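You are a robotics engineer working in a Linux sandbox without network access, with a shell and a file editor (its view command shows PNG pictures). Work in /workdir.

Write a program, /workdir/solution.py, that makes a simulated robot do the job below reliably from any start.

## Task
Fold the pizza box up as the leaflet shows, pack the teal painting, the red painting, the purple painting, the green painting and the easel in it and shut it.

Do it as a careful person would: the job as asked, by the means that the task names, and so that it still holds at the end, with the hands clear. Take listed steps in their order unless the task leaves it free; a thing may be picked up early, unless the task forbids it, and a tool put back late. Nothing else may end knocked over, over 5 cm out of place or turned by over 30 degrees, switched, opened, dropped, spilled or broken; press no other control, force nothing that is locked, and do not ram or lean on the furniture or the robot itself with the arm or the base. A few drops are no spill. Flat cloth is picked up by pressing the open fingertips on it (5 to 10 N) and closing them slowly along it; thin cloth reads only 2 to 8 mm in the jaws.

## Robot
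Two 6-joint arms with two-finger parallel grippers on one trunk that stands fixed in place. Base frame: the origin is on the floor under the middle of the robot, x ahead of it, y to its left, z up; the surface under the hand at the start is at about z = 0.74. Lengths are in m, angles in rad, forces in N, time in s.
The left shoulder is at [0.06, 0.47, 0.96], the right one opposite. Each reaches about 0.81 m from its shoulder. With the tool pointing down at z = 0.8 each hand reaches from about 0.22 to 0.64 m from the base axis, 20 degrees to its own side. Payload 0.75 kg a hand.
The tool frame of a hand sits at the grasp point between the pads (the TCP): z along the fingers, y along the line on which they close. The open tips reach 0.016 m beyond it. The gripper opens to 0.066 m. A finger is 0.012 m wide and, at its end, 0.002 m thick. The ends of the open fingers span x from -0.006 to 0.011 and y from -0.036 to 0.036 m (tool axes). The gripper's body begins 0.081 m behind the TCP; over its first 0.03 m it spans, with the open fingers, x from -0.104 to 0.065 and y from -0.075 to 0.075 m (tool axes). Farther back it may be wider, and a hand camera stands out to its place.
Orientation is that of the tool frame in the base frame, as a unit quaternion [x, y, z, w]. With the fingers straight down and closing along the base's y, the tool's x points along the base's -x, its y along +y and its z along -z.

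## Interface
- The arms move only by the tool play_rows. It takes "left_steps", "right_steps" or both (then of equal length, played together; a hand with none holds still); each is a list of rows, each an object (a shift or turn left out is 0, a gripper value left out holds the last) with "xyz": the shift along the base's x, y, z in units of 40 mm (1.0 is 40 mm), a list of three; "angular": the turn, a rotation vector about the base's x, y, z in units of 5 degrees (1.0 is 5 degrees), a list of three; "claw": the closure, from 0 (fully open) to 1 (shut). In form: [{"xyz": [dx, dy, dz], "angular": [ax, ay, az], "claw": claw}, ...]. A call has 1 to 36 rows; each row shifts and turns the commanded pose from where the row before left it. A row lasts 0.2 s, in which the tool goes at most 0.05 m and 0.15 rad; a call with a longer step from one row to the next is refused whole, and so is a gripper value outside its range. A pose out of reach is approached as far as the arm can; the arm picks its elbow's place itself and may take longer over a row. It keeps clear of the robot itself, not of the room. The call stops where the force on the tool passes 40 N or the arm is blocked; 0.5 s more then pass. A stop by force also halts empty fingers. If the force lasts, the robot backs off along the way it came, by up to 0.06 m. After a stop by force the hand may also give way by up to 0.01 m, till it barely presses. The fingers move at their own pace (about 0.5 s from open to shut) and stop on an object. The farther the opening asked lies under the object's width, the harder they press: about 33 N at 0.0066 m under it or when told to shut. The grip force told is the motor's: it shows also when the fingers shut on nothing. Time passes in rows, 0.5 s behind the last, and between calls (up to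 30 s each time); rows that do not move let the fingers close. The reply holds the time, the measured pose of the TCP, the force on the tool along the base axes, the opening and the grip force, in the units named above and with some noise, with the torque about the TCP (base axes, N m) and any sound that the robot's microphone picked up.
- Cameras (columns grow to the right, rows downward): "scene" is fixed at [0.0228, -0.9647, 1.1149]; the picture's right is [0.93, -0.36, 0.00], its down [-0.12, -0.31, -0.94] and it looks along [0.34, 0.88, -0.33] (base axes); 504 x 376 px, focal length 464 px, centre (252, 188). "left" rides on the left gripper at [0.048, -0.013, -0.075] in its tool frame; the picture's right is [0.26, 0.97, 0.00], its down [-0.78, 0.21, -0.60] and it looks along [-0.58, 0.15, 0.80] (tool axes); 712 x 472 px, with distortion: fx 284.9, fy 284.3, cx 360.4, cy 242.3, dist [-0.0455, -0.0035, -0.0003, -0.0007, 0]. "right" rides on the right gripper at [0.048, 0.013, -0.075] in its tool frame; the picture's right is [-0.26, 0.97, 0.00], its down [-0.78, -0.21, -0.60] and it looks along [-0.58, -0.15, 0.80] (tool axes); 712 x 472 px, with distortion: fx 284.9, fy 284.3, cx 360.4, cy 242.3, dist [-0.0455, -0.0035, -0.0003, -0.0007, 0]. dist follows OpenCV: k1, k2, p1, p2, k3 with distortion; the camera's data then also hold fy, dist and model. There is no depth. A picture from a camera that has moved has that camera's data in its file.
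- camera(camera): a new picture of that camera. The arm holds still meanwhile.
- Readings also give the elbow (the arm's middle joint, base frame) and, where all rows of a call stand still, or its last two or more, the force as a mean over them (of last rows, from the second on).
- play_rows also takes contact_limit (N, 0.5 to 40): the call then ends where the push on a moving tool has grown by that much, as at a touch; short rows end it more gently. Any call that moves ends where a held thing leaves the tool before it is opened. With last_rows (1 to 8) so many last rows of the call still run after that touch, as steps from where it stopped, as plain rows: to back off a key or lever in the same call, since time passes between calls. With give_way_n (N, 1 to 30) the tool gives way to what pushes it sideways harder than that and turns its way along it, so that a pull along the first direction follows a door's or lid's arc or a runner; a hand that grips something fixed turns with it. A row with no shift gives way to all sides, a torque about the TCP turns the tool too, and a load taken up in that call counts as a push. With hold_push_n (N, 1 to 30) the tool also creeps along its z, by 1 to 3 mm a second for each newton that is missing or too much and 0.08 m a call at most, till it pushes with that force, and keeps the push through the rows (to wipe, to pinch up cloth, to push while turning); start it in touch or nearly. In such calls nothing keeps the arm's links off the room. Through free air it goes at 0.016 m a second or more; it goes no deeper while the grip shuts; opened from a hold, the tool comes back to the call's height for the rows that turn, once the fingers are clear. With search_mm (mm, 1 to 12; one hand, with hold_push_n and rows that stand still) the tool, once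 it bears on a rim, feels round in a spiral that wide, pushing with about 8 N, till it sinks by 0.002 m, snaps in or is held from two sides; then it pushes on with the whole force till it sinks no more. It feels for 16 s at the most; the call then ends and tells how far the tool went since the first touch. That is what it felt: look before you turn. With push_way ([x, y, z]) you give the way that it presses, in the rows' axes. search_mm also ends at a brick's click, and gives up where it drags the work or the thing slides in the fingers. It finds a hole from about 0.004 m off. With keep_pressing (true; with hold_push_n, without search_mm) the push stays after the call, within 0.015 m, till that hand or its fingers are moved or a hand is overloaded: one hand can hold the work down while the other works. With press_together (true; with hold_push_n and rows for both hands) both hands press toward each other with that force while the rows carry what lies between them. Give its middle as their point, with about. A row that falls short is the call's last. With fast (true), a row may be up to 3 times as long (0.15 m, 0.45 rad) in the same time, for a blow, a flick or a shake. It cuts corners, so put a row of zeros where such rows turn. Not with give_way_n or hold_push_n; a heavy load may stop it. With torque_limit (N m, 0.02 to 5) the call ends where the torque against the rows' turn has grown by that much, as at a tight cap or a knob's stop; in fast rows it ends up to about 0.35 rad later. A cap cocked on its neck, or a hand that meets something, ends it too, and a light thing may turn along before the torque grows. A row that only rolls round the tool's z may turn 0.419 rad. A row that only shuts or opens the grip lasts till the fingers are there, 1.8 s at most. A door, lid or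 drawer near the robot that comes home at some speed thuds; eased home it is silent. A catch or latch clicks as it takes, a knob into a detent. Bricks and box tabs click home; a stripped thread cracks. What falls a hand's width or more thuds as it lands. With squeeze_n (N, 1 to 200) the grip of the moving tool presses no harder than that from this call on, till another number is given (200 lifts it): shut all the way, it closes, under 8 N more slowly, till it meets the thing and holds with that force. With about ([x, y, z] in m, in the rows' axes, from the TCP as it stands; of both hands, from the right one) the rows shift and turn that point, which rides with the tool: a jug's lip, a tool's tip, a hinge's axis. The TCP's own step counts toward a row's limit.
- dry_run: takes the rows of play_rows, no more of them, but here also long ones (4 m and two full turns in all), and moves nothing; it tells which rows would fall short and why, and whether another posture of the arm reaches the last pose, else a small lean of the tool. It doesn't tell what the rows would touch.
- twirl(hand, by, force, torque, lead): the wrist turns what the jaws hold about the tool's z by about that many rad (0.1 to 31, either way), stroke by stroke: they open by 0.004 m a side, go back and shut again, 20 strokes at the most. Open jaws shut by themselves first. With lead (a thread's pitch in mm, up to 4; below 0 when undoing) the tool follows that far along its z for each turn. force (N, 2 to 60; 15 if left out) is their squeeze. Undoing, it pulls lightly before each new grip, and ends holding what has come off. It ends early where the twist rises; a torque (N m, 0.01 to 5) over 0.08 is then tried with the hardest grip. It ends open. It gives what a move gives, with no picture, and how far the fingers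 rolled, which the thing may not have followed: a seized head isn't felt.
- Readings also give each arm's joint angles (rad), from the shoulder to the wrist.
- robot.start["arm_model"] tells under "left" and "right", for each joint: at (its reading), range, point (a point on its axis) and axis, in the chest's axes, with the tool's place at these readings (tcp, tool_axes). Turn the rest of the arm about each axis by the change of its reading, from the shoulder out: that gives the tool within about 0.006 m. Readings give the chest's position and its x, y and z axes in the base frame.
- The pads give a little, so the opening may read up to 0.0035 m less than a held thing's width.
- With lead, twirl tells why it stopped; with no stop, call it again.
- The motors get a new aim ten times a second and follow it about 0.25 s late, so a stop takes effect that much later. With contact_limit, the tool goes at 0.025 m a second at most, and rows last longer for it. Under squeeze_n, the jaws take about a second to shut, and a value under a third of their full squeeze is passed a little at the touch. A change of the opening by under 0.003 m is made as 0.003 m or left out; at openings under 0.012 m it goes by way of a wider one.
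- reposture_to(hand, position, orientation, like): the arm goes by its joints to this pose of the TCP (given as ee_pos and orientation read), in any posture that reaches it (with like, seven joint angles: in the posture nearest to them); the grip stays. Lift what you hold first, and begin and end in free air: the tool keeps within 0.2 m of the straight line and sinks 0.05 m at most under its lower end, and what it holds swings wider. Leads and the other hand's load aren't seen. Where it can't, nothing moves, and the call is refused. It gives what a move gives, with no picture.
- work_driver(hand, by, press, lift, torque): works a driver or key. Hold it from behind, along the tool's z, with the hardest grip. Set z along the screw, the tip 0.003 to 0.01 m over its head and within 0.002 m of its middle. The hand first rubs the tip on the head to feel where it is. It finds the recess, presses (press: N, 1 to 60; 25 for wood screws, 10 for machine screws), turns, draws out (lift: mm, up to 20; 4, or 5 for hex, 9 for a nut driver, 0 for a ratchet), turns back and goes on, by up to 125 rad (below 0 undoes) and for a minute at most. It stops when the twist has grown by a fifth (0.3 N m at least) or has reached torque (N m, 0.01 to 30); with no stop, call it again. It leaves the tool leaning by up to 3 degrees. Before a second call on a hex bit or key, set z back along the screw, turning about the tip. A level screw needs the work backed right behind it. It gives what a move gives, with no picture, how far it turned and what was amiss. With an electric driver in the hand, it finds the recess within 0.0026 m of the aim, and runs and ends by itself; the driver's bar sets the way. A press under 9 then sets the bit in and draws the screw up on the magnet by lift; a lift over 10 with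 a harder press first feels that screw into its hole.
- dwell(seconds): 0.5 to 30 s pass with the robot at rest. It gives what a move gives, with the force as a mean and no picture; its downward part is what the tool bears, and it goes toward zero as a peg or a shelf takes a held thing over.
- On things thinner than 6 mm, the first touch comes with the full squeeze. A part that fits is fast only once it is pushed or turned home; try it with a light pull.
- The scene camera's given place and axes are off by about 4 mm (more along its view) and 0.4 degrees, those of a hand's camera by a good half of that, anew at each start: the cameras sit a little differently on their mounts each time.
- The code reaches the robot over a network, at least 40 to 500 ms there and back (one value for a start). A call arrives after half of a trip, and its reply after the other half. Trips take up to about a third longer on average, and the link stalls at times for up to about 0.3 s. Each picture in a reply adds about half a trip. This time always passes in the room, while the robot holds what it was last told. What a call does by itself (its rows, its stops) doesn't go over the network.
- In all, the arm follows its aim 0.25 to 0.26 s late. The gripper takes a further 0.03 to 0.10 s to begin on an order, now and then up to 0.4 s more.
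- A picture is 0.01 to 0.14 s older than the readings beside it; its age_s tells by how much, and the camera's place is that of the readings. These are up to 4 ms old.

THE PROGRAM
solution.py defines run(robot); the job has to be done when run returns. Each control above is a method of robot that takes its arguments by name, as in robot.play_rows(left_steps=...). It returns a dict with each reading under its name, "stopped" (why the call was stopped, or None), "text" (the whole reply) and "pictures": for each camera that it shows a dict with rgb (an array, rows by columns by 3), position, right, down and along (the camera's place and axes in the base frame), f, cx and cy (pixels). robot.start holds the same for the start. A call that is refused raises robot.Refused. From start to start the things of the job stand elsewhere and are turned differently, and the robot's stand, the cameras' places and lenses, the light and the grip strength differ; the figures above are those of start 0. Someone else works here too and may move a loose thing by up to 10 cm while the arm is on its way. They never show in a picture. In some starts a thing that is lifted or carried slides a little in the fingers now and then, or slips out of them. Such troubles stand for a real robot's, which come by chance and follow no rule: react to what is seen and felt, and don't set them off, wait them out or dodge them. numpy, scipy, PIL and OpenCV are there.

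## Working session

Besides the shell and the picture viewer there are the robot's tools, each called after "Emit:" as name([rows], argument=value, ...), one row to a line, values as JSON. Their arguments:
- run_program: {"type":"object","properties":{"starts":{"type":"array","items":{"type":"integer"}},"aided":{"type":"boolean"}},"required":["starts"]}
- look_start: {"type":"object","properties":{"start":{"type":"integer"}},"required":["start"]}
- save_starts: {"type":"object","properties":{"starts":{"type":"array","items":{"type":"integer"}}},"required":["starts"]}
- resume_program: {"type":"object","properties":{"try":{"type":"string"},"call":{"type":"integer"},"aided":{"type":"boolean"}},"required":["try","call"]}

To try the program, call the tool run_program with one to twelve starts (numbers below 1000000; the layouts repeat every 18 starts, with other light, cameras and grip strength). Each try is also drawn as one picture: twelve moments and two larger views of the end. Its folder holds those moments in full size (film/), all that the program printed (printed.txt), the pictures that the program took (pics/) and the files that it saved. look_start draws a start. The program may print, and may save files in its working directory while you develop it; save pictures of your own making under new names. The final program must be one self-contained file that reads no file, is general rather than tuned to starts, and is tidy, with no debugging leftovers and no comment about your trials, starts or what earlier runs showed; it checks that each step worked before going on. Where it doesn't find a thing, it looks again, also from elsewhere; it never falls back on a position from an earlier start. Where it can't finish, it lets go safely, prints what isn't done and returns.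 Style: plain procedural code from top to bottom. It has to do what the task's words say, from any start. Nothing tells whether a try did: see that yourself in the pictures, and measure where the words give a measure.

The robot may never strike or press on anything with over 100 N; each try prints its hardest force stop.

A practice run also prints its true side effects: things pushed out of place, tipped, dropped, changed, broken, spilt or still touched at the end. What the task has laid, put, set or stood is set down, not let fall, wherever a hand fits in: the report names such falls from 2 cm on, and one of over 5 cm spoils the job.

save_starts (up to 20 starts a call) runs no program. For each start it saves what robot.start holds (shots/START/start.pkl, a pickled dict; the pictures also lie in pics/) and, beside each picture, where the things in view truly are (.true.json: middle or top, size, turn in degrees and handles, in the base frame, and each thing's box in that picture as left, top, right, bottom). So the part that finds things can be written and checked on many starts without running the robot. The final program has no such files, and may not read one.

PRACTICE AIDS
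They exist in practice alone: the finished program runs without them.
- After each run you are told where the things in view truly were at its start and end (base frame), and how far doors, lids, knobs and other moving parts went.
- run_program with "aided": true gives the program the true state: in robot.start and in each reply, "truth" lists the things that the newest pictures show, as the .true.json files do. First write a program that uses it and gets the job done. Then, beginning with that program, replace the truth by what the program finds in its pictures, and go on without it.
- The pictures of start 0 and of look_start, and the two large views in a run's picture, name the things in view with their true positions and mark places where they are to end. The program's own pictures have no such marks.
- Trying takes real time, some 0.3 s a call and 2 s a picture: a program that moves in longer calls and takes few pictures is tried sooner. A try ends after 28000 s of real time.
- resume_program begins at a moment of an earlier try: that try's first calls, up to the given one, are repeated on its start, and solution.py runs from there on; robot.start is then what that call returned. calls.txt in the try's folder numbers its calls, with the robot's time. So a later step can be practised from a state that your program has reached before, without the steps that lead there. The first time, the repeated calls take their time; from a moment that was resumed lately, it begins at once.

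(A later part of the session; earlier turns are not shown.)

```bash
cd /workdir; cat src/c_survey.py; cat src/dev.py
```

```text
# ---------------------------------------------------------------- long moves

def other_hand(hand):
    return HANDS[hand == "left"]


def intrusion(arm, q, other, box):
    """How far (m) an arm is inside the margins around the other arm, the box, the table, the leaflet and the body."""
    middles, radii = balls_of(arm, q)
    radii = np.r_[0.04, radii[1:]]
    heights = middles[:, 2] - TABLE
    gaps = np.array([gap_between((middles, radii), other) - 0.02, gap_between((middles, radii), box),
                     (heights - radii).min() - 0.03, (middles[:10, 0] - radii[:10]).min() - BODY_X + 0.02,
                     np.maximum(0.85 * (LEAFLET_X - middles[:, 0]) + 0.5 * heights - radii, middles[:, 1] - 0.05).min()])
    return np.maximum(0.02 - gaps, 0).sum()


def raised(arm, q, height):
    """The joints with the hand higher up, and drawn toward the shoulder as far as that takes."""
    pos, rot = chain(arm, q)[:2]
    for pull in (0, 0.4, 0.8, 1.5):
        joints, miss = solve_joints(arm, pos + height * (EZ - pull * unit((pos - arm.points[1]) * [1, 1, 0])), rot, q)
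        if miss < 0.001 and joints[2] > 0.45:
            return joints
    return q


def joint_route(arm, stations):
    """Joint angles, a row apart, along straight lines through the stations."""
    route = []
    for a, b in zip(stations, stations[1:]):
        count = 1 + int(max(np.abs(b - a).max() / 0.11, np.linalg.norm(chain(arm, b)[0] - chain(arm, a)[0]) / 0.03))
        route += list(np.linspace(a, b, count + 1)[1:])
    last = route[-2] if len(route) > 1 else stations[0]
    return route[:-1] + [last + share * (route[-1] - last) for share in (0.6, 0.9, 1)]


def swing(job, hand, point):
    """A long move through free air, over whatever is in the way, and straight in the joints so that the wrist never flips."""
    arm = job.arms[hand]
    start, (end, miss) = true_joints(arm), solve_joints(arm, point.pos, point.rot, posture_for(arm, point.pos, point.rot))
    if miss > 0.003:
        raise Failed("the %s arm cannot reach %s" % (hand, np.round(point.pos, 3)))
    box = np.zeros((1, 3)) if job.place is None else placed(SKIN, stacked_frames(job.place, job.folds))
    obstacles, routes = (balls_now(job, other_hand(hand)), (box, np.full(len(box), 0.005))), []
    for level in (0, 0.87, 0.92, 0.97, 1.03):
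        ups = [raised(arm, q, level - chain(arm, q)[0][2]) if chain(arm, q)[0][2] < level else None for q in (start, end)]
        route = joint_route(arm, [start] + [q for q in ups if q is not None] + [end])
        routes.append((sum(intrusion(arm, q, *obstacles) + 0.0005 for q in route), route))
    route = min(routes, key=lambda option: option[0])[1]
    if not play(job, {hand: [pose(*chain(arm, q)[:2], point.opening) for q in route]}):
        raise Failed("the %s arm was stopped on its way" % hand)


# ---------------------------------------------------------------- finding the blank, calibrating

def make_job(robot):
    return SimpleNamespace(robot=robot, reply=robot.start, arms={hand: make_arm(robot.start, hand) for hand in HANDS},
                           folds=dict.fromkeys(CREASES, 0.0), matches=[], misfit=0.0, places=[], place=None, board=None,
                           clicked=False)


def in_box(job, *coordinates):
    """Base-frame point for box coordinates in mm."""
    rot, origin = box_frame(job.place)
    return origin + rot @ mm(*coordinates)


def viewpoint(target, distance, heading, pitch, opening=0.0, roll=0.0):
    """A pose whose camera sees the target above the fingertips. The tool is turned by heading about the
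    vertical; at pitch 0 it points down, above 0 it points toward where the camera looks."""
    rot = deg(EZ, heading) @ deg(EY, -pitch) @ deg(EX, roll) @ DOWN
    return pose(target - rot @ (distance * unit([-0.3, 0, 0.95]) + [0.048, 0, -0.075]), rot, opening)


def park(job, hand):
    side = 1 if hand == "left" else -1
    swing(job, hand, pose([0.33, side * 0.42, 1.02], DOWN))


def view_from(job, hand, point):
    """Takes a picture from a viewpoint, which is drawn toward the middle of the arm's reach as far as need be."""
    arm = job.arms[hand]
    middle = np.array([0.4, 0.5 * arm.points[1][1], point.pos[2]])
    options = [pose(point.pos + share * (middle - point.pos), point.rot, point.opening) for share in np.linspace(0, 1, 21)]
    swing(job, hand, max(options, key=lambda option: min(ease_of(arm, [option]), 0.1)))
    return look(job, hand)


def calibrate_from(job, hand, point):
    """Takes one picture of the flat blank for the calibration."""
    if ease_of(job.arms[hand], [point]) < -1.04:
        return False
    match = match_blank(view_from(job, hand, point), job.place, sure=sum(m.view.camera == hand for _, m in job.matches) >= 3)
    return match is not None and add_match(job, match)


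def find_blank(job):
    views = []
    for x, y in ((0.36, -0.28), (0.36, -0.12), (0.36, -0.45), (0.44, -0.28)):
        views.append(view_from(job, "right", pose([x, y, 1.0], deg(EY, 12) @ DOWN, 0.0)))
        place = search_flat(views, [panel.outline for panel in PANELS.values()])[1]
        match = match_blank(views[-1], place, sure=False)
        if match and match.count > 150:
            job.places.append(place)
            if add_match(job, match):
                return
    raise Failed("the flat box was not found")


def calibrate(job, hand, sights, wanted):
    """With the flat blank as the pattern, finds how an arm's readings are off."""
    for _ in range(2):
        good = 0
        for x, y, distance, heading, pitch, roll in sights:
            good += calibrate_from(job, hand, viewpoint(in_box(job, x, y, 0), distance, heading, pitch, roll=roll))
            if good == wanted:
                break
        if good >= 4:
            return
        park(job, "left")
        find_blank(job)
    raise Failed("the flat box could not be measured")


def find_board(job):
    views = []
    for x, y in ((0.37, 0.05), (0.42, 0.28), (0.3, 0.15), (0.5, 0.18)):
        views.append(view_from(job, "left", pose([x, y, 1.0], DOWN, JAW)))
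        if len(views) > 1:
            score, job.board = search_flat(views, [BOARD[:2] * [[1, 1], [1, -1], [-1, -1], [-1, 1]] / 2],
                                           placed(SKIN, stacked_frames(job.place, job.folds)))
            print("board", score, job.board * [1e3, 1e3, 57.3])
            if score > 0.5:
                return
    raise Failed("the board with the paintings was not found")


def survey(job):
    """Finds the blank and the board, and calibrates both arms."""
    park(job, "left")
    find_blank(job)
    calibrate(job, "right", ((0, -40, 0.30, 60, 0, 0), (0, 60, 0.24, 100, 15, 0), (0, 100, 0.22, 40, 10, 20),
                             (0, 80, 0.22, 0, 25, 0), (0, 20, 0.24, -20, -15, -20), (0, -120, 0.24, -80, 10, 0),
                             (0, -220, 0.22, -120, -10, 0), (0, -200, 0.24, -30, 10, 20), (0, 0, 0.26, 150, -15, 0)), 9)
    park(job, "right")
    calibrate(job, "left", ((0, 100, 0.3, -60, 10, 0), (0, 120, 0.24, -100, 20, 0), (0, 120, 0.22, -20, 10, -25),
                            (0, 130, 0.22, -70, 35, 0), (0, 150, 0.24, -130, 10, 20), (0, 150, 0.22, 20, 0, -30),
                            (0, 130, 0.24, -55, 42, 0), (0, 150, 0.26, -90, 35, -10), (0, 150, 0.26, -30, 30, -30),
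                            (0, 150, 0.26, -110, 30, 25), (0, 160, 0.3, -70, 25, 0)), 7)
    find_board(job)
    park(job, "left")


def off_board(job, points):
    """How far points lie outside the board's outline (below 0: on the board)."""
    beyond = np.abs((points[..., :2] - job.board[:2]) @ turn(EZ, job.board[2])[:2, :2]) - BOARD[:2] / 2
    return np.linalg.norm(np.maximum(beyond, 0), axis=-1) + np.minimum(beyond.max(axis=-1), 0)


# ---------------------------------------------------------------- measuring the box

def best_fit(job, views, places, guesses, free):
    fits = [fit_box(views, place, {**job.folds, **guess}, free, (32, 16, 8, 4, 3)) for place in places for guess in guesses]
    return max(fits, key=lambda fit: fit.score - 5 * sum(max(-3 - fit.folds[name], 0) for name in free))


def adopt(job, fit):
    job.place, job.folds = fit.place, {name: max(angle, 0.0) for name, angle in fit.folds.items()}


def overview(job, guesses=({},), free=None, earlier=()):
    """Looks at the whole box from above, and searches for it if it is not where it was."""
    views = list(earlier)
    for x, y, heading in ((0, -70, 0), (0, -40, 60), (0, -120, -50), (60, 0, 20)):
        views.append(view_from(job, "right", viewpoint(in_box(job, x, y, 0), 0.36, heading, 0, JAW)))
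        fit = best_fit(job, views, [job.place], guesses, free or {})
        if fit.share < 0.7:
            fit = best_fit(job, views, [job.place] + likely_places(views, job.place, job.folds), guesses, free or {})
        report(job, "overview", fit, free)
        if fit.share > 0.75 - 0.05 * len(views) and fit.count > 100:
            return adopt(job, fit)
    raise Failed("the box was not found")


def locate(job, hover, guesses=({},), free=None):
    """Measures the box from a pose close over the work, or else from high up. guesses are for the folds named in free."""
    swing(job, "right", hover)
    views = [look(job, "right")]
    fit = best_fit(job, views, [job.place], guesses, free or {})
    report(job, "locate", fit, free)
    if fit.share > 0.85 and fit.count > 50 and fit.doubt[:2].max() < 0.002:
        return adopt(job, fit)
    overview(job, guesses, free, views)


# ---------------------------------------------------------------- dev helpers
import pickle, base64, time
np.set_printoptions(suppress=True, precision=1, linewidth=220)
NAMES = {"front wall": "front", "wall top": "top", "inner wall": "inner", "back wall": "back", "lid": "lid", "lid flap": "flap"}
for _a, _b in (("left", "far"), ("right", "near")):
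    for _c, _d in (("side", "side"), ("front ear", "front ear"), ("back ear", "back ear"), ("lid wing", "wing")):
        NAMES[_a + " " + _c] = _b + " " + _d
DEV = SimpleNamespace(stops=0, max_stops=1, calls=0, log=[], truth={}, fresh={}, views=[], job=None)

def note_truth(reply):
    if "truth" in reply:
        DEV.fresh = {t["name"]: t for t in reply["truth"]}
        DEV.truth.update(DEV.fresh)

def true_place():
    b = DEV.truth["pizza box"]
    return np.r_[b["centre"][:2], np.radians(b["yaw"] % 360 - 180)]

def true_folds():
    return {NAMES[n[10:]]: t["now"] for n, t in DEV.fresh.items() if "now" in t}

def tstr():
    if "pizza box" not in DEV.truth: return ""
    b = DEV.truth["pizza box"]
    sh = lambda n: "".join(w[0] for w in n.split()) if " " in n else n
    return "box %.0f %.0f %.0f yaw %.0f tilt %s | " % (*(np.array(b["centre"]) * 1e3), b["yaw"] % 360 - 180, b["tilt"]) + " ".join("%s=%.0f" % (sh(n), v) for n, v in sorted(true_folds().items()) if abs(v) > 0.5)

def wrap(robot):
    def mk(name):
        def call(**kw):
            r = getattr(robot, name)(**kw)
            DEV.calls += 1
            note_truth(r)
            if r.get("stopped"):
                print("  STOP", DEV.calls, r["stopped"][:90]); DEV.stops += "held thing" not in r["stopped"]
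                if DEV.stops > DEV.max_stops: raise SystemExit
            for line in r["text"].split("\n"):
                if name != "dry_run" and any(w in line.lower() for w in ("sound","hear","short","click","micro","thud","crack","snap")): print("  TXT", DEV.calls, line[:200])
            DEV.log.append((DEV.calls, name, {k: v for k, v in r.items() if k not in ("pictures", "text", "truth")},
                            {h: (a.command, a.side.copy(), a.lag.copy()) for h, a in DEV.job.arms.items()} if DEV.job else None))
            return r
        return call
    note_truth(robot.start)
    return SimpleNamespace(start=robot.start, Refused=robot.Refused, **{n: mk(n) for n in ("play_rows", "camera", "dwell", "dry_run", "reposture_to")})

def checkpoint(job, name):
    auto_ck(job)
    print("CHECKPOINT", name, "call", DEV.calls, "t %.0f" % job.reply["time_s"], tstr())

def restore(robot):
    d, DEV.calls, tr = pickle.loads(base64.b64decode(CK))
    DEV.truth = {**tr, **DEV.truth}
    job = SimpleNamespace(**{"clicked": False, **d}, robot=robot, matches=[])
    if "left_ee_pos" in robot.start: take_reply(job, robot.start)
    DEV.job = job
    for a in job.arms.values():
        if not hasattr(a, "anchor"): a.aim = a.anchor = None
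    return job

DEV.cks = {}
def auto_ck(job):
    DEV.cks[DEV.calls] = pickle.dumps(({k: v for k, v in vars(job).items() if k not in ("robot", "reply", "matches", "views")}, DEV.calls, DEV.truth))
_play = play
def play(job, *a, **k):
    DEV.job = job
    r = _play(job, *a, **k); auto_ck(job)
    return r

def dump():
    pickle.dump(DEV.cks, open("cks.pkl", "wb"))
    pickle.dump(DEV.log, open("log.pkl", "wb"))
    pickle.dump(DEV.views, open("views.pkl", "wb"))

def tipbox(job, hand):
    p, r = true_pose(job.arms[hand]); R, t = box_frame(job.place)
    return R.T @ (p + TIP * r[:, 2] - t) * 1e3

def say(job, tag, hand="right"):
    a = job.arms[hand]
    print(DEV.calls, tag, "tip", tipbox(job, hand), "op %.1f" % (a.opening * 1e3), "F", box_frame(job.place)[0].T @ a.force, tstr())

_look = look
def look(job, camera):
    v = _look(job, camera); auto_ck(job)
    DEV.views.append(dict(call=DEV.calls, camera=camera, rgb=v.rgb, lens=v.lens, dist=v.dist, pos=v.pos, rot=v.rot, truth=dict(DEV.truth), fresh=list(DEV.fresh),
                          place=getattr(job, "place", None), folds=dict(getattr(job, "folds", {})), hands={h: (*true_pose(a), a.opening) for h, a in job.arms.items()}))
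    return v

def relocate_flat(job, h, target=(0,0,0)):
    v = look(job, h); m = match_blank(v, job.place, sure=True)
    def f(x):
        R, t = box_frame(x); return ((project(v, m.local @ R.T + t)[0] - m.target) * m.normals).sum(axis=1)
    job.place = least_squares(f, job.place, x_scale=[1, 1, 5]).x
def leanof(job,h,out,up):
    r=true_pose(job.arms[h])[1]; return np.degrees(np.arctan2(r[:,2]@out,-r[:,2]@up))
def tips(job,h):
    p, r = true_pose(job.arms[h]); R, t = box_frame(job.place); o=job.arms[h].opening
    return [R.T @ (p + r@[TIP_X,s*o/2,TIP] - t) * 1e3 for s in (-1,1)]
def say2(job,tag,h='right'):
    a=job.arms[h]; t=tips(job,h)
    print(DEV.calls, tag, t[0], t[1], "op %.1f gf %.1f" % (a.opening * 1e3, job.reply[h+'_finger_force']), "F", box_frame(job.place)[0].T @ a.force, tstr().replace('tilt 0 ',''))

def run(robot):
    try: experiment(restore(wrap(robot)) if CK else make_job(wrap(robot)))
    except (Failed, SystemExit) as e: print("FAILED", e)
    finally: dump()

def true_state(job):
    folds = dict(job.folds); folds.update({NAMES[n[10:]]: t["now"] for n, t in DEV.truth.items() if "now" in t})
    seen = [("floor" if n == "pizza box" else NAMES[n[10:]], t["centre"]) for n, t in DEV.fresh.items() if n == "pizza box" or "now" in t]
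    names = {n for n, _ in seen} | {"floor"}
    def whole(n): return n == "floor" or (n in names and whole(PANELS[n].parent))
    seen = [(n, c) for n, c in seen if whole(n)]
    def f(x):
        fr = panel_frames(x, folds)
        return np.r_[np.concatenate([(fr[n][0] @ np.r_[(PANELS[n].outline.min(0) + PANELS[n].outline.max(0)) / 2, 0.0015] + fr[n][1])[:2] - c[:2] for n, c in seen] + [[]]), (x - true_place()) * [0.3, 0.3, 0.03]]
    return least_squares(f, true_place()).x, folds
def set_gauge(job):
    job.gauge = true_state(job)[0], np.array(job.place)
def gauged(job):
    (t0, c0), (t, folds) = job.gauge, true_state(job)
    return np.r_[c0[:2] + turn(EZ, c0[2] - t0[2])[:2, :2] @ (t[:2] - t0[:2]), t[2] + c0[2] - t0[2]], folds
def report(job, tag, fit, free):
    if "pizza box" not in DEV.truth or not hasattr(job, "gauge"):
        print(DEV.calls, tag, fit.place * [1e3, 1e3, 57.3], "n%d s%.2f" % (fit.count, fit.share), {k: round(fit.folds[k]) for k in free or {}}); return
    place, folds = gauged(job); DEV.views[-1]["true"] = place, folds
    print(DEV.calls, tag, "%.0f %.0f y%.0f" % tuple(fit.place * [1e3, 1e3, 57.3]), "err", (fit.place - place) * [1e3, 1e3, 57.3], "n%d s%.2f d%.1f" % (fit.count, fit.share, fit.doubt[:2].max() * 1e3),
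          " ".join("%s %.0f/%.0f" % ("".join(w[0] for w in k.split()), fit.folds[k], folds[k]) for k in free or {}))
def say2(job,tag,h='right'):
    a=job.arms[h]; p, r = true_pose(a); R, t = box_frame(gauged(job)[0] if "pizza box" in DEV.truth and hasattr(job, "gauge") else job.place)
    t=[R.T @ (p + r@[TIP_X,s*a.opening/2,TIP] - t) * 1e3 for s in (-1,1)]
    f=lambda v: " ".join("%.0f" % x for x in v[:2]) + " %.1f" % v[2]
    print(DEV.calls, tag, "[%s][%s] op%.0f gf%.0f F[%.0f %.0f %.0f]" % (f(t[0]), f(t[1]), a.opening * 1e3, job.reply[h+'_finger_force'], *(R.T @ a.force)), tstr().replace('tilt 0 ','').replace('box ',''))
TIP_X=0.004

def tstr():
    if "pizza box" not in DEV.truth: return ""
    b = DEV.truth["pizza box"]; f=dict.fromkeys(CREASES,0); f.update({NAMES[n[10:]]: t["now"] for n, t in DEV.truth.items() if "now" in t})
    return "%.0f %.0f y%.0f t%s | " % (*(np.array(b["centre"][:2]) * 1e3), b["yaw"] % 360 - 180, b["tilt"]) + " ".join(
        k + ",".join("%.0f" % f[n] for n in names) for k, names in (("s",("far side","near side")),("fe",("far front ear","near front ear")),("be",("far back ear","near back ear")),("F",("front","top","inner")),("w",("far wing","near wing","flap")),("L",("back","lid"))) if any(abs(f[n])>0.5 for n in names) and not (k in ("s","fe","F") and f["inner"]>85 and abs(f["top"]-90)<3))

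def tell(job,tag,left,right):
    place,f=gauged(job); j=moved(job,place); L=job.arms['left']; Rr=job.arms['right']; R=box_frame(place)[0]
    c=fingertip(j,'left',left[0]); a=f['back']+f['lid']; d=c-on_lid(f['back'],f['lid'],0.174); B=fingertip(j,'right',right[0])
    e=on_lid(f['back'],f['lid'],0.174)+0.0407*ray(180-a-f['flap'])
    print(DEV.calls,tag,'b%.0f a%.0f f%.0f rho%.0f gap%.1f'%(f['back'],a,f['flap'],1e3*d@ray(180-a-f['flap']),1e3*d@ray(270-a-f['flap'])-1.5),'c',c*1e3,'e',e*1e3,'B',B*1e3,'FL',(R.T@L.force)[1:],'FR',(R.T@Rr.force)[1:],'box',1e3*(place-job.place)[:2],'t',DEV.truth['pizza box']['tilt'])

_print = print
def print(*a, **k):
    if DEV.job is None and __name__ in ("solution",) and not DEV.calls: return _print(*a, **k)
    with open("dev.txt", "a") as f: _print(*a, file=f)
    if a and str(a[0]).startswith("FAILED") or len(a) > 1 and a[0] == "CHECKPOINT" and a[1] in ("back", "end", "packed"): _print(*a)
```

```bash
cd /workdir; cat src/e_fold.py
```

```text
# ---------------------------------------------------------------- folding flaps

WIDTHS = {"side": 0.0482, "wing": 0.0392, "flap": 0.0407, "front": 0.0481, "top": 0.0067, "inner": 0.0463}


def ray(angle):
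    return np.array([np.cos(np.radians(angle)), np.sin(np.radians(angle))])


def edge_of(job, name):
    """Distance and angle, seen from a flap's crease, of the edge by which the flap is lifted."""
    names = {"top": ("top", "inner"), "front": ("front", "top")}.get(name, (name,))
    angles = np.cumsum([job.folds[part] for part in names])
    edge = sum(WIDTHS[part.split()[-1]] * ray(angle) for part, angle in zip(names, angles))
    return np.linalg.norm(edge), np.degrees(np.arctan2(edge[1], edge[0]))


def crease_frame(job, name, along):
    """At a point of a crease (along: mm in the flat blank): the point on the card's inner face, the direction
    out toward the panel as if it were not folded, and the parent's inner normal."""
    panel = PANELS[name]
    rot, shift = panel_frames(job.place, job.folds)[panel.parent]
    point = panel.pivot + np.abs(panel.axis) * along / 1000 + [0, 0, CARD / 2]
    return rot @ point + shift, rot @ np.cross(EZ, panel.axis), rot[:, 2]


def across(out, up, lean, sign, pitch=0.0, skew=0.0):
    """Tool rotation with the jaws closing along out (the tool's y times sign), the hand leaning inward by lean
    and along the crease by pitch. skew turns the low corner of the outer fingertip inward."""
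    rot = deg(up, -skew * sign * np.sign(pitch)) @ np.column_stack([np.cross(sign * out, -up), sign * out, -up])
    return deg(np.cross(out, up), lean) @ rot @ deg(EY, pitch)


def tip_lever(rot, finger, opening):
    """From the TCP to the inner edge of a fingertip (finger: +1 or -1 along the tool's y), where that is lowest."""
    return rot @ [0.004 - 0.005 * np.clip(rot[2, 0] / 0.1, -1, 1), finger * opening / 2, TIP]


def by_finger(point, rot, finger, opening, force=np.zeros(3)):
    """The pose that puts a fingertip at a point, where it pushes with a force."""
    lever = tip_lever(rot, finger, opening)
    return pose(point - lever, rot, opening, np.r_[force, np.cross(lever, force)])


def bend_for(rest):
    """How far a crease has to be bent to come to rest at an angle."""
    return rest / 0.66 + 11


def jaw_for(width, inset, angle, lean):
    """The opening at which the outer finger holds a flap at an angle, the inner one standing inset from the crease."""
    angle, lean = np.radians([angle, lean])
    edge = np.array([inset + width * np.cos(angle) + CARD / 2 * np.sin(angle),
                     width * np.sin(angle) - CARD / 2 * (1 + np.cos(angle))])
    by_edge = edge @ [np.cos(lean), np.sin(lean)] - 0.087 * max(edge @ [-np.sin(lean), np.cos(lean)], 0)
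    if angle - lean < 1:
        return by_edge
    return max(by_edge, (CARD / 2 * (1 + np.cos(angle)) + inset * np.sin(angle)) / np.sin(angle - lean))


def stance(job, name, along, inset, hold):
    """Where the right hand's inner fingertip stands on a flap's parent, the outer one being beyond the flap."""
    crease, out, up = crease_frame(job, name, along)
    return SimpleNamespace(tip=crease - inset * out, out=out, up=up, hold=hold, trim=0.0, drag=0.0, lean=0.0)


def at(stand, lean, opening, press=0.0, push=0.0, height=0.0, roll=0):
    """The pose in a stance; the hand presses down and pushes inward with the given forces. roll: the lean's trend."""
    force = -(min(press - roll * stand.drag, press + 3, 24) + stand.trim * min(press / 10, 1)) * stand.up - push * stand.out
    height += 0.002 * np.sin(np.radians(max(lean, 0)))     # the fingertip rolls onto its back edge
    return by_finger(stand.tip + height * stand.up, across(stand.out, stand.up, lean, *stand.hold, 4), -stand.hold[0],
                     opening, force)


def anchor(job, stand):
    """Moves the stance to where the inner fingertip has come to stand, and notes the hand's lean."""
    arm = job.arms["right"]
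    pos, rot = true_pose(arm)
    slip = pos + tip_lever(rot, -stand.hold[0], arm.opening) - stand.tip
    stand.tip = stand.tip + slip - (slip @ stand.up) * stand.up
    stand.lean = np.degrees(np.arctan2(rot[:, 2] @ stand.out, -rot[:, 2] @ stand.up))


def trim(job, stand, press):
    """Corrects the downward force of a roll by the reading, which has to stay clear of the robot's force stop."""
    force = job.arms["right"].force
    wanted = min(press - stand.drag, np.sqrt(max(28 ** 2 - force[:2] @ force[:2], 300)))
    stand.trim = np.clip(stand.trim + (0.4 if wanted > force[2] else 0.8) * (wanted - force[2]), -14, 10)


def roomiest(options, room_of):
    """The first option that leaves an arm enough room, or else the one that leaves most: that room and the option."""
    rooms = []
    for option in options:
        rooms.append(room_of(option))
        if rooms[-1] > 0.12:
            break
    return max(rooms), options[int(np.argmax(rooms))]


def best_hold(job, paths_for, pitches=(0, -10, 10, -20, 20, -30, 30), other=None, hand="right"):
    """The way round of the jaws and the least pitch of the hand that leave the arm room, and that room."""
    options = []
    for pitch in pitches:
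        for sign in (1, -1):
            room = ease_of(job.arms[hand], paths_for((sign, pitch)), other)
            options.append((min(room, 0.12) - abs(pitch) / 300 + room / 100, (sign, pitch), room))
        if max(options)[2] > 0.12:
            break
    return max(options)[1:]


def with_jaws(path, opening=None, less=0.0):
    """The same poses with another jaw command."""
    return [pose(p.pos, p.rot, max(p.opening - less, 0) if opening is None else opening, p.wrench) for p in path]


def late_jaws(path):
    """The jaws answer sooner than the arm, so they get their commands a row later."""
    return [pose(p.pos, p.rot, q.opening, p.wrench) for p, q in zip(path + path[-1:], path[:1] + path)]


def press_down(job, stand, lean, opening, press, clear):
    """Sets the inner fingertip on the parent."""
    above, ways = at(stand, lean, opening, height=0.005), [at(stand, lean, opening, height=h) for h in (clear, clear / 2)]
    for way in ways:
        way.pos += min(clear / 6, 0.008) * stand.out
    move(job, "right", *ways, above, step=0.01)
    settle(job, "right", above)
    move(job, "right", at(stand, lean, opening), *[at(stand, lean, opening, press)] * 2, step=0.004, free=False)
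    stand.drag = friction_at(job.arms["right"], stand.tip, at(stand, 5, opening), at(stand, 20, opening))[2]


def let_go(job, stand, lean, opening, clear):
    """Lets a flap spring back while the inner fingertip still holds the box down, and lifts the hand off."""
    arm = job.arms["right"]
    for _ in range(2):
        press = 6 if job.reply["stopped"] else 15
        anchor(job, stand)
        start = at(stand, stand.lean, min(arm.opening + 0.003, JAW), press, roll=-1)
        path = [start] + between(start, at(stand, lean, opening, press - 2, roll=-1), 0.0025)
        if play(job, {"right": late_jaws(path + between(path[-1], at(stand, lean, opening), 0.005))}, free=False):
            break
    pos, rot = true_pose(arm)
    move(job, "right", pose(pos + 0.003 * EZ, rot, arm.opening), pose(pos + clear * unit(EZ - rot[:, 2]), rot, arm.opening),
         step=0.012, squeeze_n=200)


def span_of(width, inset, angle, lean):
    """The opening, and the flap's angle, after a roll to lean if the flap's edge does not slip on the finger."""
    lean, rise = np.radians(lean), width * np.sin(np.radians(angle))
    bend = np.arcsin(min((rise + inset * np.sin(lean)) / width, 0.93))
    return inset * np.cos(lean) + width * np.cos(bend), np.degrees(bend + lean)


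def pry_stroke(job, name, along, hold, stages):
    """Lifts a flap that lies flat, or nearly: the outer fingertip takes its edge along by friction.
    stages: (lean, squeeze) of the parts of the roll. Returns how far the flap was bent."""
    arm, (width, angle), lean, press, push = job.arms["right"], edge_of(job, name), -3.0, 24, 4
    stand = stance(job, name, along, JAW - 0.004 - width * np.cos(np.radians(angle)), hold)
    press_down(job, stand, lean, JAW, 8, width * np.sin(np.radians(angle)) + 0.012)
    stand.tip = stand.tip - 0.003 * stand.out
    play(job, {"right": with_jaws([at(stand, lean, JAW - 0.005, 8, 3)] * 4, JAW - 0.007)}, free=False, squeeze_n=8)
    anchor(job, stand)
    for share in (0.6, 0.85, 1):
        play(job, {"right": with_jaws([at(stand, lean, arm.opening, share * press, share * push)] * 2, JAW - 0.007)}, free=False)
        stand.trim -= max(arm.force[2] - share * press - 1, 0)
    inset, bent = arm.opening - width * np.cos(np.radians(angle)), angle
    for end, squeeze in stages:
        path = [at(stand, k, span_of(width, inset, angle, k + 3)[0], press, push, roll=min((k + 3) / 2, 1))
                for k in np.r_[lean, lean, np.arange(lean, end, 1.0 if end < 15 else 1.4), end, end, end]]
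        done = play(job, {"right": with_jaws(path, less=0.014)}, free=False, squeeze_n=squeeze)
        if not done or arm.opening < path[-1].opening - 0.011:
            say2(job, "slip %d" % end)
            break
        trim(job, stand, 28)
        lean, bent = end, span_of(width, arm.opening - width * np.cos(np.radians(angle)), angle, end + 3)[1]
    else:
        path = [at(stand, k, arm.opening, 16, 2, roll=-1) for k in np.linspace(lean, lean / 3, 6)]
        play(job, {"right": with_jaws(path, arm.opening - 0.004)}, free=False, squeeze_n=6)
    let_go(job, stand, lean / 3, JAW, 0.045)
    return bent


def lift_stroke(job, name, along, hold):
    """One fingertip presses on the parent, the other finger lies against the flap's edge, and the hand rolls inward."""
    arm, (width, angle), lean, press = job.arms["right"], edge_of(job, name), 40, 18
    rise, inset = width * np.sin(np.radians(angle)), min(JAW - 0.005 - jaw_for(width, 0, angle, 0), 0.024)
    opening = min(jaw_for(width, inset, angle, 0) + 0.005, JAW)
    stand = stance(job, name, along, inset, hold)
    press_down(job, stand, -1, opening, press - 3, rise + 0.012)
    play(job, {"right": with_jaws([at(stand, -1, opening - 0.004, press, 2)] * 5, opening - 0.012)}, free=False, squeeze_n=6)
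    inset = arm.opening - width * np.cos(np.radians(angle))
    for leans in np.array_split(np.r_[-1, np.arange(0, lean + 1, 2.5)], 2):
        path = [at(stand, k, span_of(width, inset, angle, k)[0], press, 3, roll=np.clip(k / 2, 0, 1)) for k in leans]
        path = [pose(p.pos, p.rot, p.opening - np.interp(k, [10, 27.5], [0.006, 0.003]), p.wrench) for k, p in zip(leans, path)]
        if not play(job, {"right": path}, free=False, squeeze_n=10):
            break
        trim(job, stand, press + 2)
    say2(job, "lift %.0f" % (path[-1].opening * 1e3))
    let_go(job, stand, lean - 15, min(max(inset + width + 0.002, arm.opening + 0.004), JAW), 0.05)


def hook_stroke(job, name, along, hold, goal):
    """With one fingertip on the parent, the other pulls the standing flap over to the goal angle."""
    (width, angle), lean, press = edge_of(job, name), 42, 17
    inset = min(JAW - 0.005 - jaw_for(width, 0, angle, 0), width + 0.002)
    opening = min(jaw_for(width, inset, angle, 0) + 0.005, JAW)
    stand = stance(job, name, along, inset, hold)
    press_down(job, stand, 0, opening, press, width + 0.012)
    for part in np.split(np.linspace(0, 1, 25)[1:], 3):
        stages = [(lean * min(1.3 * t, 1), angle + t * (goal - angle), t < 0.8) for t in part]
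        path = [at(stand, k, min(jaw_for(width, inset, bent, k), opening), press, roll=roll) for k, bent, roll in stages]
        if not play(job, {"right": late_jaws(path)}, free=False):
            break
        trim(job, stand, press + 4)
    take_reply(job, job.robot.dwell(seconds=4))
    say2(job, "hook %.0f op %.1f" % (goal, path[-1].opening * 1e3))
    let_go(job, stand, 15, min(jaw_for(width, inset, 68, 15), JAW), 0.06)


def roll_hold(job, name, along, inset, lean, opening, **options):
    """best_hold for a stroke that rolls the hand to a lean."""
    def trial(hold):
        stand = stance(job, name, along, inset, hold)
        return [at(stand, 0, JAW, height=0.08), at(stand, -4, JAW), at(stand, lean, opening)]

    return best_hold(job, trial, **options)


def next_stroke(job, name, along, tries, goal):
    """The hold and the stroke that suit the angle at which a flap rests. tries: strokes that did not move it."""
    (width, angle), firm = edge_of(job, name), 0.55 / edge_of(job, name)[0] * (1, 1.2, 0.85, 1.35)[tries % 4]
    if angle < 3.5:
        for count in (5, 4):
            stages = ((0.5, 0.75 * firm), (7, firm), (14, firm), (22, 0.88 * firm), (31, 0.7 * firm))[:count]
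            hold, room = roll_hold(job, name, along, 0.062 - width, stages[-1][0], 0.056, pitches=(0,))
            if room > 0:
                break
        return hold, room, lambda: pry_stroke(job, name, along, hold, stages)
    if angle < 18:
        hold, room = roll_hold(job, name, along, 0.062 - width, 32, 0.054)
        stages = (2, 0.6 * firm), (11, 0.8 * firm), (21, 0.7 * firm), (32, 0.55 * firm)
        return hold, room, lambda: pry_stroke(job, name, along, hold, stages)
    if angle < 42:
        hold, room = roll_hold(job, name, along, 0.02, 40, 0.045)
        return hold, room, lambda: lift_stroke(job, name, along, hold)
    hold, room = roll_hold(job, name, along, width - 0.005, 42, 0.02)
    return hold, room, lambda: hook_stroke(job, name, along, hold, goal)


def moved(job, place, **folds):
    """The job as it would be with the box at another place, or folded otherwise."""
    return SimpleNamespace(**{**vars(job), "place": np.array(place, float), "folds": {**job.folds, **folds}})


def flap_room(job, name, along):
    """The arm's room in the worst of the strokes that raise a flap."""
    return min(next_stroke(moved(job, job.place, **{name: angle}), name, along, 0, 0)[1] for angle in (0, 10, 30, 60))


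def locate_flap(job, name, along, angles, spread):
    """Measures the box and the angle of a flap, from these first guesses, from above the place of the next stroke.
    A flap that stands is seen from farther inside, so that its edge shows against the table."""
    inset = 0.06 if min(angles) > 45 else 0.012
    hover = at(stance(job, name, along, inset, next_stroke(job, name, along, 0, 0)[0]), 0, JAW, height=0.09)
    loose = {side: 2.0 for side in ("far side", "near side") if job.folds[side] > 45 and job.folds["front"] < 45}
    locate(job, hover, [{name: angle} for angle in angles], {**loose, name: spread})
    return edge_of(job, name)[1]


def raise_flap(job, name, along, target, home=None):
    """Lifts a flap in strokes, and over-bends it, until it rests at the target angle.
    home: where to carry the box if the arm has no room."""
    goal, last, tries, hooks = bend_for(target) + 12, -9, 0, 0
    for _ in range(16):
        guesses = (job.folds[name],) if last < 0 else (55, 80, 95) if hooks else (3, 15, 30) if name == "top" else (5, 30, 55, 85)
        angle = locate_flap(job, name, along, guesses, 0.5 if last < 0 else 25)
        if angle > target - 4 - 2 * max(hooks - 1, 0) and (hooks or target < 60):
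            return
        hold, room, stroke = next_stroke(job, name, along, tries, goal)
        if room < 0.02 and home is not None and np.abs((job.place - home) / [0.008, 0.02, 0.05]).max() > 1:
            carry_box(job, home)
            continue
        tries = tries + 1 if angle < last + 2 else 0
        goal += min(target - angle, 4) / 0.66 if hooks else 0
        hold, room, stroke = next_stroke(job, name, along, tries, goal)
        print("--", name, hold, round(room, 2))
        if room < -0.1 or tries > 5:
            break
        last, hooks = angle, hooks + (angle >= 42)
        swing(job, "right", at(stance(job, name, along, 0.012, hold), 0, JAW, height=0.09))
        stroke()
    raise Failed("the %s could not be folded up" % name)


def on_panel(job, name, along, angle, reach, hold, opening, press=0.0):
    """The pose with the jaws on either face of a flap at an angle, the fingertips reach from the crease."""
    crease, out, up = crease_frame(job, name, along)
    rot = across(out, up, angle - 90, *hold)
    radial = reach * (np.cos(np.radians(angle)) * out + np.sin(np.radians(angle)) * up)
    lever = rot @ [0.004, 0, TIP]
    return pose(crease - up * CARD / 2 + radial - lever, rot, opening, np.r_[-press * EZ, np.cross(lever - radial, -press * EZ)])


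def clear_of_board(job, place, front):
    """A place, moved away from the board until the box is clear of it up to the y of front in the box frame."""
    place, rim = np.array(place, float), np.array([(x, y, 0) for x in np.linspace(-0.105, 0.105, 22) for y in (front - 0.05, front)])
    while off_board(job, rim @ box_frame(place)[0].T + box_frame(place)[1]).min() < 0:
        place[1] -= 0.002
    return place


def carry_box(job, place):
    """Takes the box by a standing side wall and slides it to a place (x, y, yaw)."""
    name = "far side" if job.folds["far side"] > 60 else "near side"
    width, angle = edge_of(job, name)[0], np.clip(job.folds[name], 75, 95)
    front = placed(SKIN, stacked_frames(np.zeros(3), job.folds))[:, 1].max() + 0.01
    stops = [moved(job, clear_of_board(job, job.place + t * (place - job.place), front)) for t in (0.25, 0.5, 0.75)] + [moved(job, place)]

    def grip(stop, hold, opening, reach=width - 0.02):
        return on_panel(stop, name, -20, angle, reach, hold, opening)

    hold, room = best_hold(job, lambda hold: [grip(job, hold, 0, width + 0.02)] + [grip(stop, hold, 0) for stop in [job] + stops])
    for _ in range(3):
        locate(job, grip(job, hold, JAW, width + 0.045))
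        swing(job, "right", grip(job, hold, JAW, width + 0.045))
        move(job, "right", grip(job, hold, 0.05, width + 0.015), grip(job, hold, 0.045), step=0.012)
        play(job, {"right": [grip(job, hold, 0.0)] * 8}, free=False, squeeze_n=25)
        held = job.arms["right"].opening > 0.001
        if held:
            move(job, "right", *[grip(stop, hold, 0.0) for stop in stops], step=0.01, free=False)
            job.place = np.array(place, float)
        move(job, "right", grip(job, hold, 0.04), grip(job, hold, 0.04, width + 0.03), step=0.01, squeeze_n=200)
        if held:
            return
    raise Failed("the box could not be taken by its wall")


def hold_down(job, hand, spots, press, tilts, headings=(0,), other=None):
    """Presses the box to the table with the shut fingertips, at the first of the spots (x, y) that leaves the arm room.
    The hand leans back by one of the tilts, toward its shoulder turned by one of the headings."""
    def point(spot, tilt, heading, height, force=0):
        tip = in_box(job, *spot, 3)
        away = tip - job.arms[hand].points[1]
        rot = deg(EZ, np.degrees(np.arctan2(away[1], away[0])) + heading) @ deg(EY, -tilt) @ DOWN
        return by_finger(tip + height * EZ, rot, 0, 0.0, -force * EZ)

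    room, hold = roomiest([(spot, tilt, heading) for tilt in tilts for spot in spots for heading in headings],
                          lambda hold: ease_of(job.arms[hand], [point(*hold, 0.05), point(*hold, 0)], other))
    swing(job, hand, point(*hold, 0.05))
    move(job, hand, point(*hold, 0.005), step=0.012)
    move(job, hand, point(*hold, 0), point(*hold, 0, press), step=0.004, free=False)
    say2(job, "hold %s %.2f" % (hold, room), hand)


def lift_off(job, hand, height=0.08):
    arm = job.arms[hand]
    pos, rot = true_pose(arm)
    move(job, hand, pose(pos + 0.002 * EZ, rot, arm.opening), pose(pos + height * EZ, rot, arm.opening), step=0.012)


def on_ear(job, name, angle, sign, opening, depth):
    """The pose with the jaws on either face of an ear at an angle, the fingertips depth below its upper edge.
    The hand is upright, and so draws the side wall upright."""
    side, end = (1 if "far" in name else -1), (1 if "front" in name else -1)
    rot, angle = box_frame(job.place)[0], np.radians(angle)
    radial = rot @ [-side * np.sin(angle), end * np.cos(angle), 0]
    tip = in_box(job, side * 97.5, end * 88.2, 47.8) + 0.031 * radial - depth * EZ
    return by_finger(tip, np.column_stack([-sign * radial, sign * np.cross(EZ, radial), -EZ]), 0, opening)


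def ear_path(job, name):
    """The way round of the jaws for an ear, and the main poses of its folding."""
    paths = {sign: [on_ear(job, name, 0, sign, 0, -0.04)] + [on_ear(job, name, angle, sign, 0, 0.016) for angle in range(0, 146, 29)]
             for sign in (1, -1)}
    sign = max(paths, key=lambda sign: ease_of(job.arms["right"], paths[sign]))
    return sign, paths[sign]


def fold_ear(job, name, goal):
    """Takes an ear by its faces and turns it in to the goal angle, and back to where it will rest."""
    arm, start, sign = job.arms["right"], job.folds[name], ear_path(job, name)[0]
    swing(job, "right", on_ear(job, name, start, sign, 0.05, -0.04))
    move(job, "right", on_ear(job, name, start, sign, 0.05, 0.016), step=0.012)
    play(job, {"right": [on_ear(job, name, start, sign, 0.0, 0.016)] * 6}, free=False, squeeze_n=25)
    play(job, {"right": [on_ear(job, name, angle, sign, 0.0, 0.016) for angle in np.r_[np.arange(start, goal, 5), goal, goal]]},
         free=False)
    take_reply(job, job.robot.dwell(seconds=3))
    say2(job, "turned")
    held = arm.opening > 0.001
    play(job, {"right": [on_ear(job, name, angle, sign, 0.0, 0.016) for angle in np.r_[np.arange(goal, 85, -6), 85]]
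               + [on_ear(job, name, 83, sign, 0.024, 0.016)] * 3}, free=False, squeeze_n=200)
    move(job, "right", on_ear(job, name, 83, sign, 0.024, -0.04), step=0.012)
    job.folds[name] = 84.0 if held else start


def folding_place(job):
    return clear_of_board(job, (0.398, -0.25, np.radians(-2)), 0.218)


def bring_box(job, place):
    """Carries the box to a place, unless it is near enough to it; tells if it did."""
    far = np.abs((job.place - place) / [0.012, 0.015, 0.07]).max() > 1
    if far:
        carry_box(job, place)
    return far


def fold_sides(job):
    """Both side walls up. The first is folded where the blank lies; by it the box is carried to a better place."""
    first, along = max(((name, along) for along in (0, 40, -40) for name in ("far side", "near side")),
                       key=lambda choice: min(flap_room(job, *choice), 0.15) - abs(choice[1]) / 800)
    raise_flap(job, first, along, 87)
    bring_box(job, folding_place(job))
    raise_flap(job, "near side" if first == "far side" else "far side", 0, 87, folding_place(job))


def fold_ears(job):
    """All four ears in, while the left hand holds the blank down."""
    place = clear_of_board(job, (0.387, -0.245, np.radians(3)), 0.212)
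    for names, spots in ((("far front ear", "far back ear", "near back ear"), [(-50, 176)]),
                         (("near front ear",), [(70, 183), (40, 183)])):
        for _ in range(3):
            todo = [name for name in names if job.folds[name] < 70]
            if not todo:
                break
            overview(job, free={"far side": 2, "near side": 2})
            if bring_box(job, place):
                overview(job, free={"far side": 2, "near side": 2})
            park(job, "right")
            hold_down(job, "left", spots, 15, (30, 35, 40, 44), (0, -8, -16, -25),
                      balls_along(job.arms["right"], ear_path(job, todo[0])[1]))
            for name in todo:
                fold_ear(job, name, 145)
            lift_off(job, "left")
            park(job, "left")
        if any(job.folds[name] < 70 for name in names):
            raise Failed("an ear could not be folded in")
```

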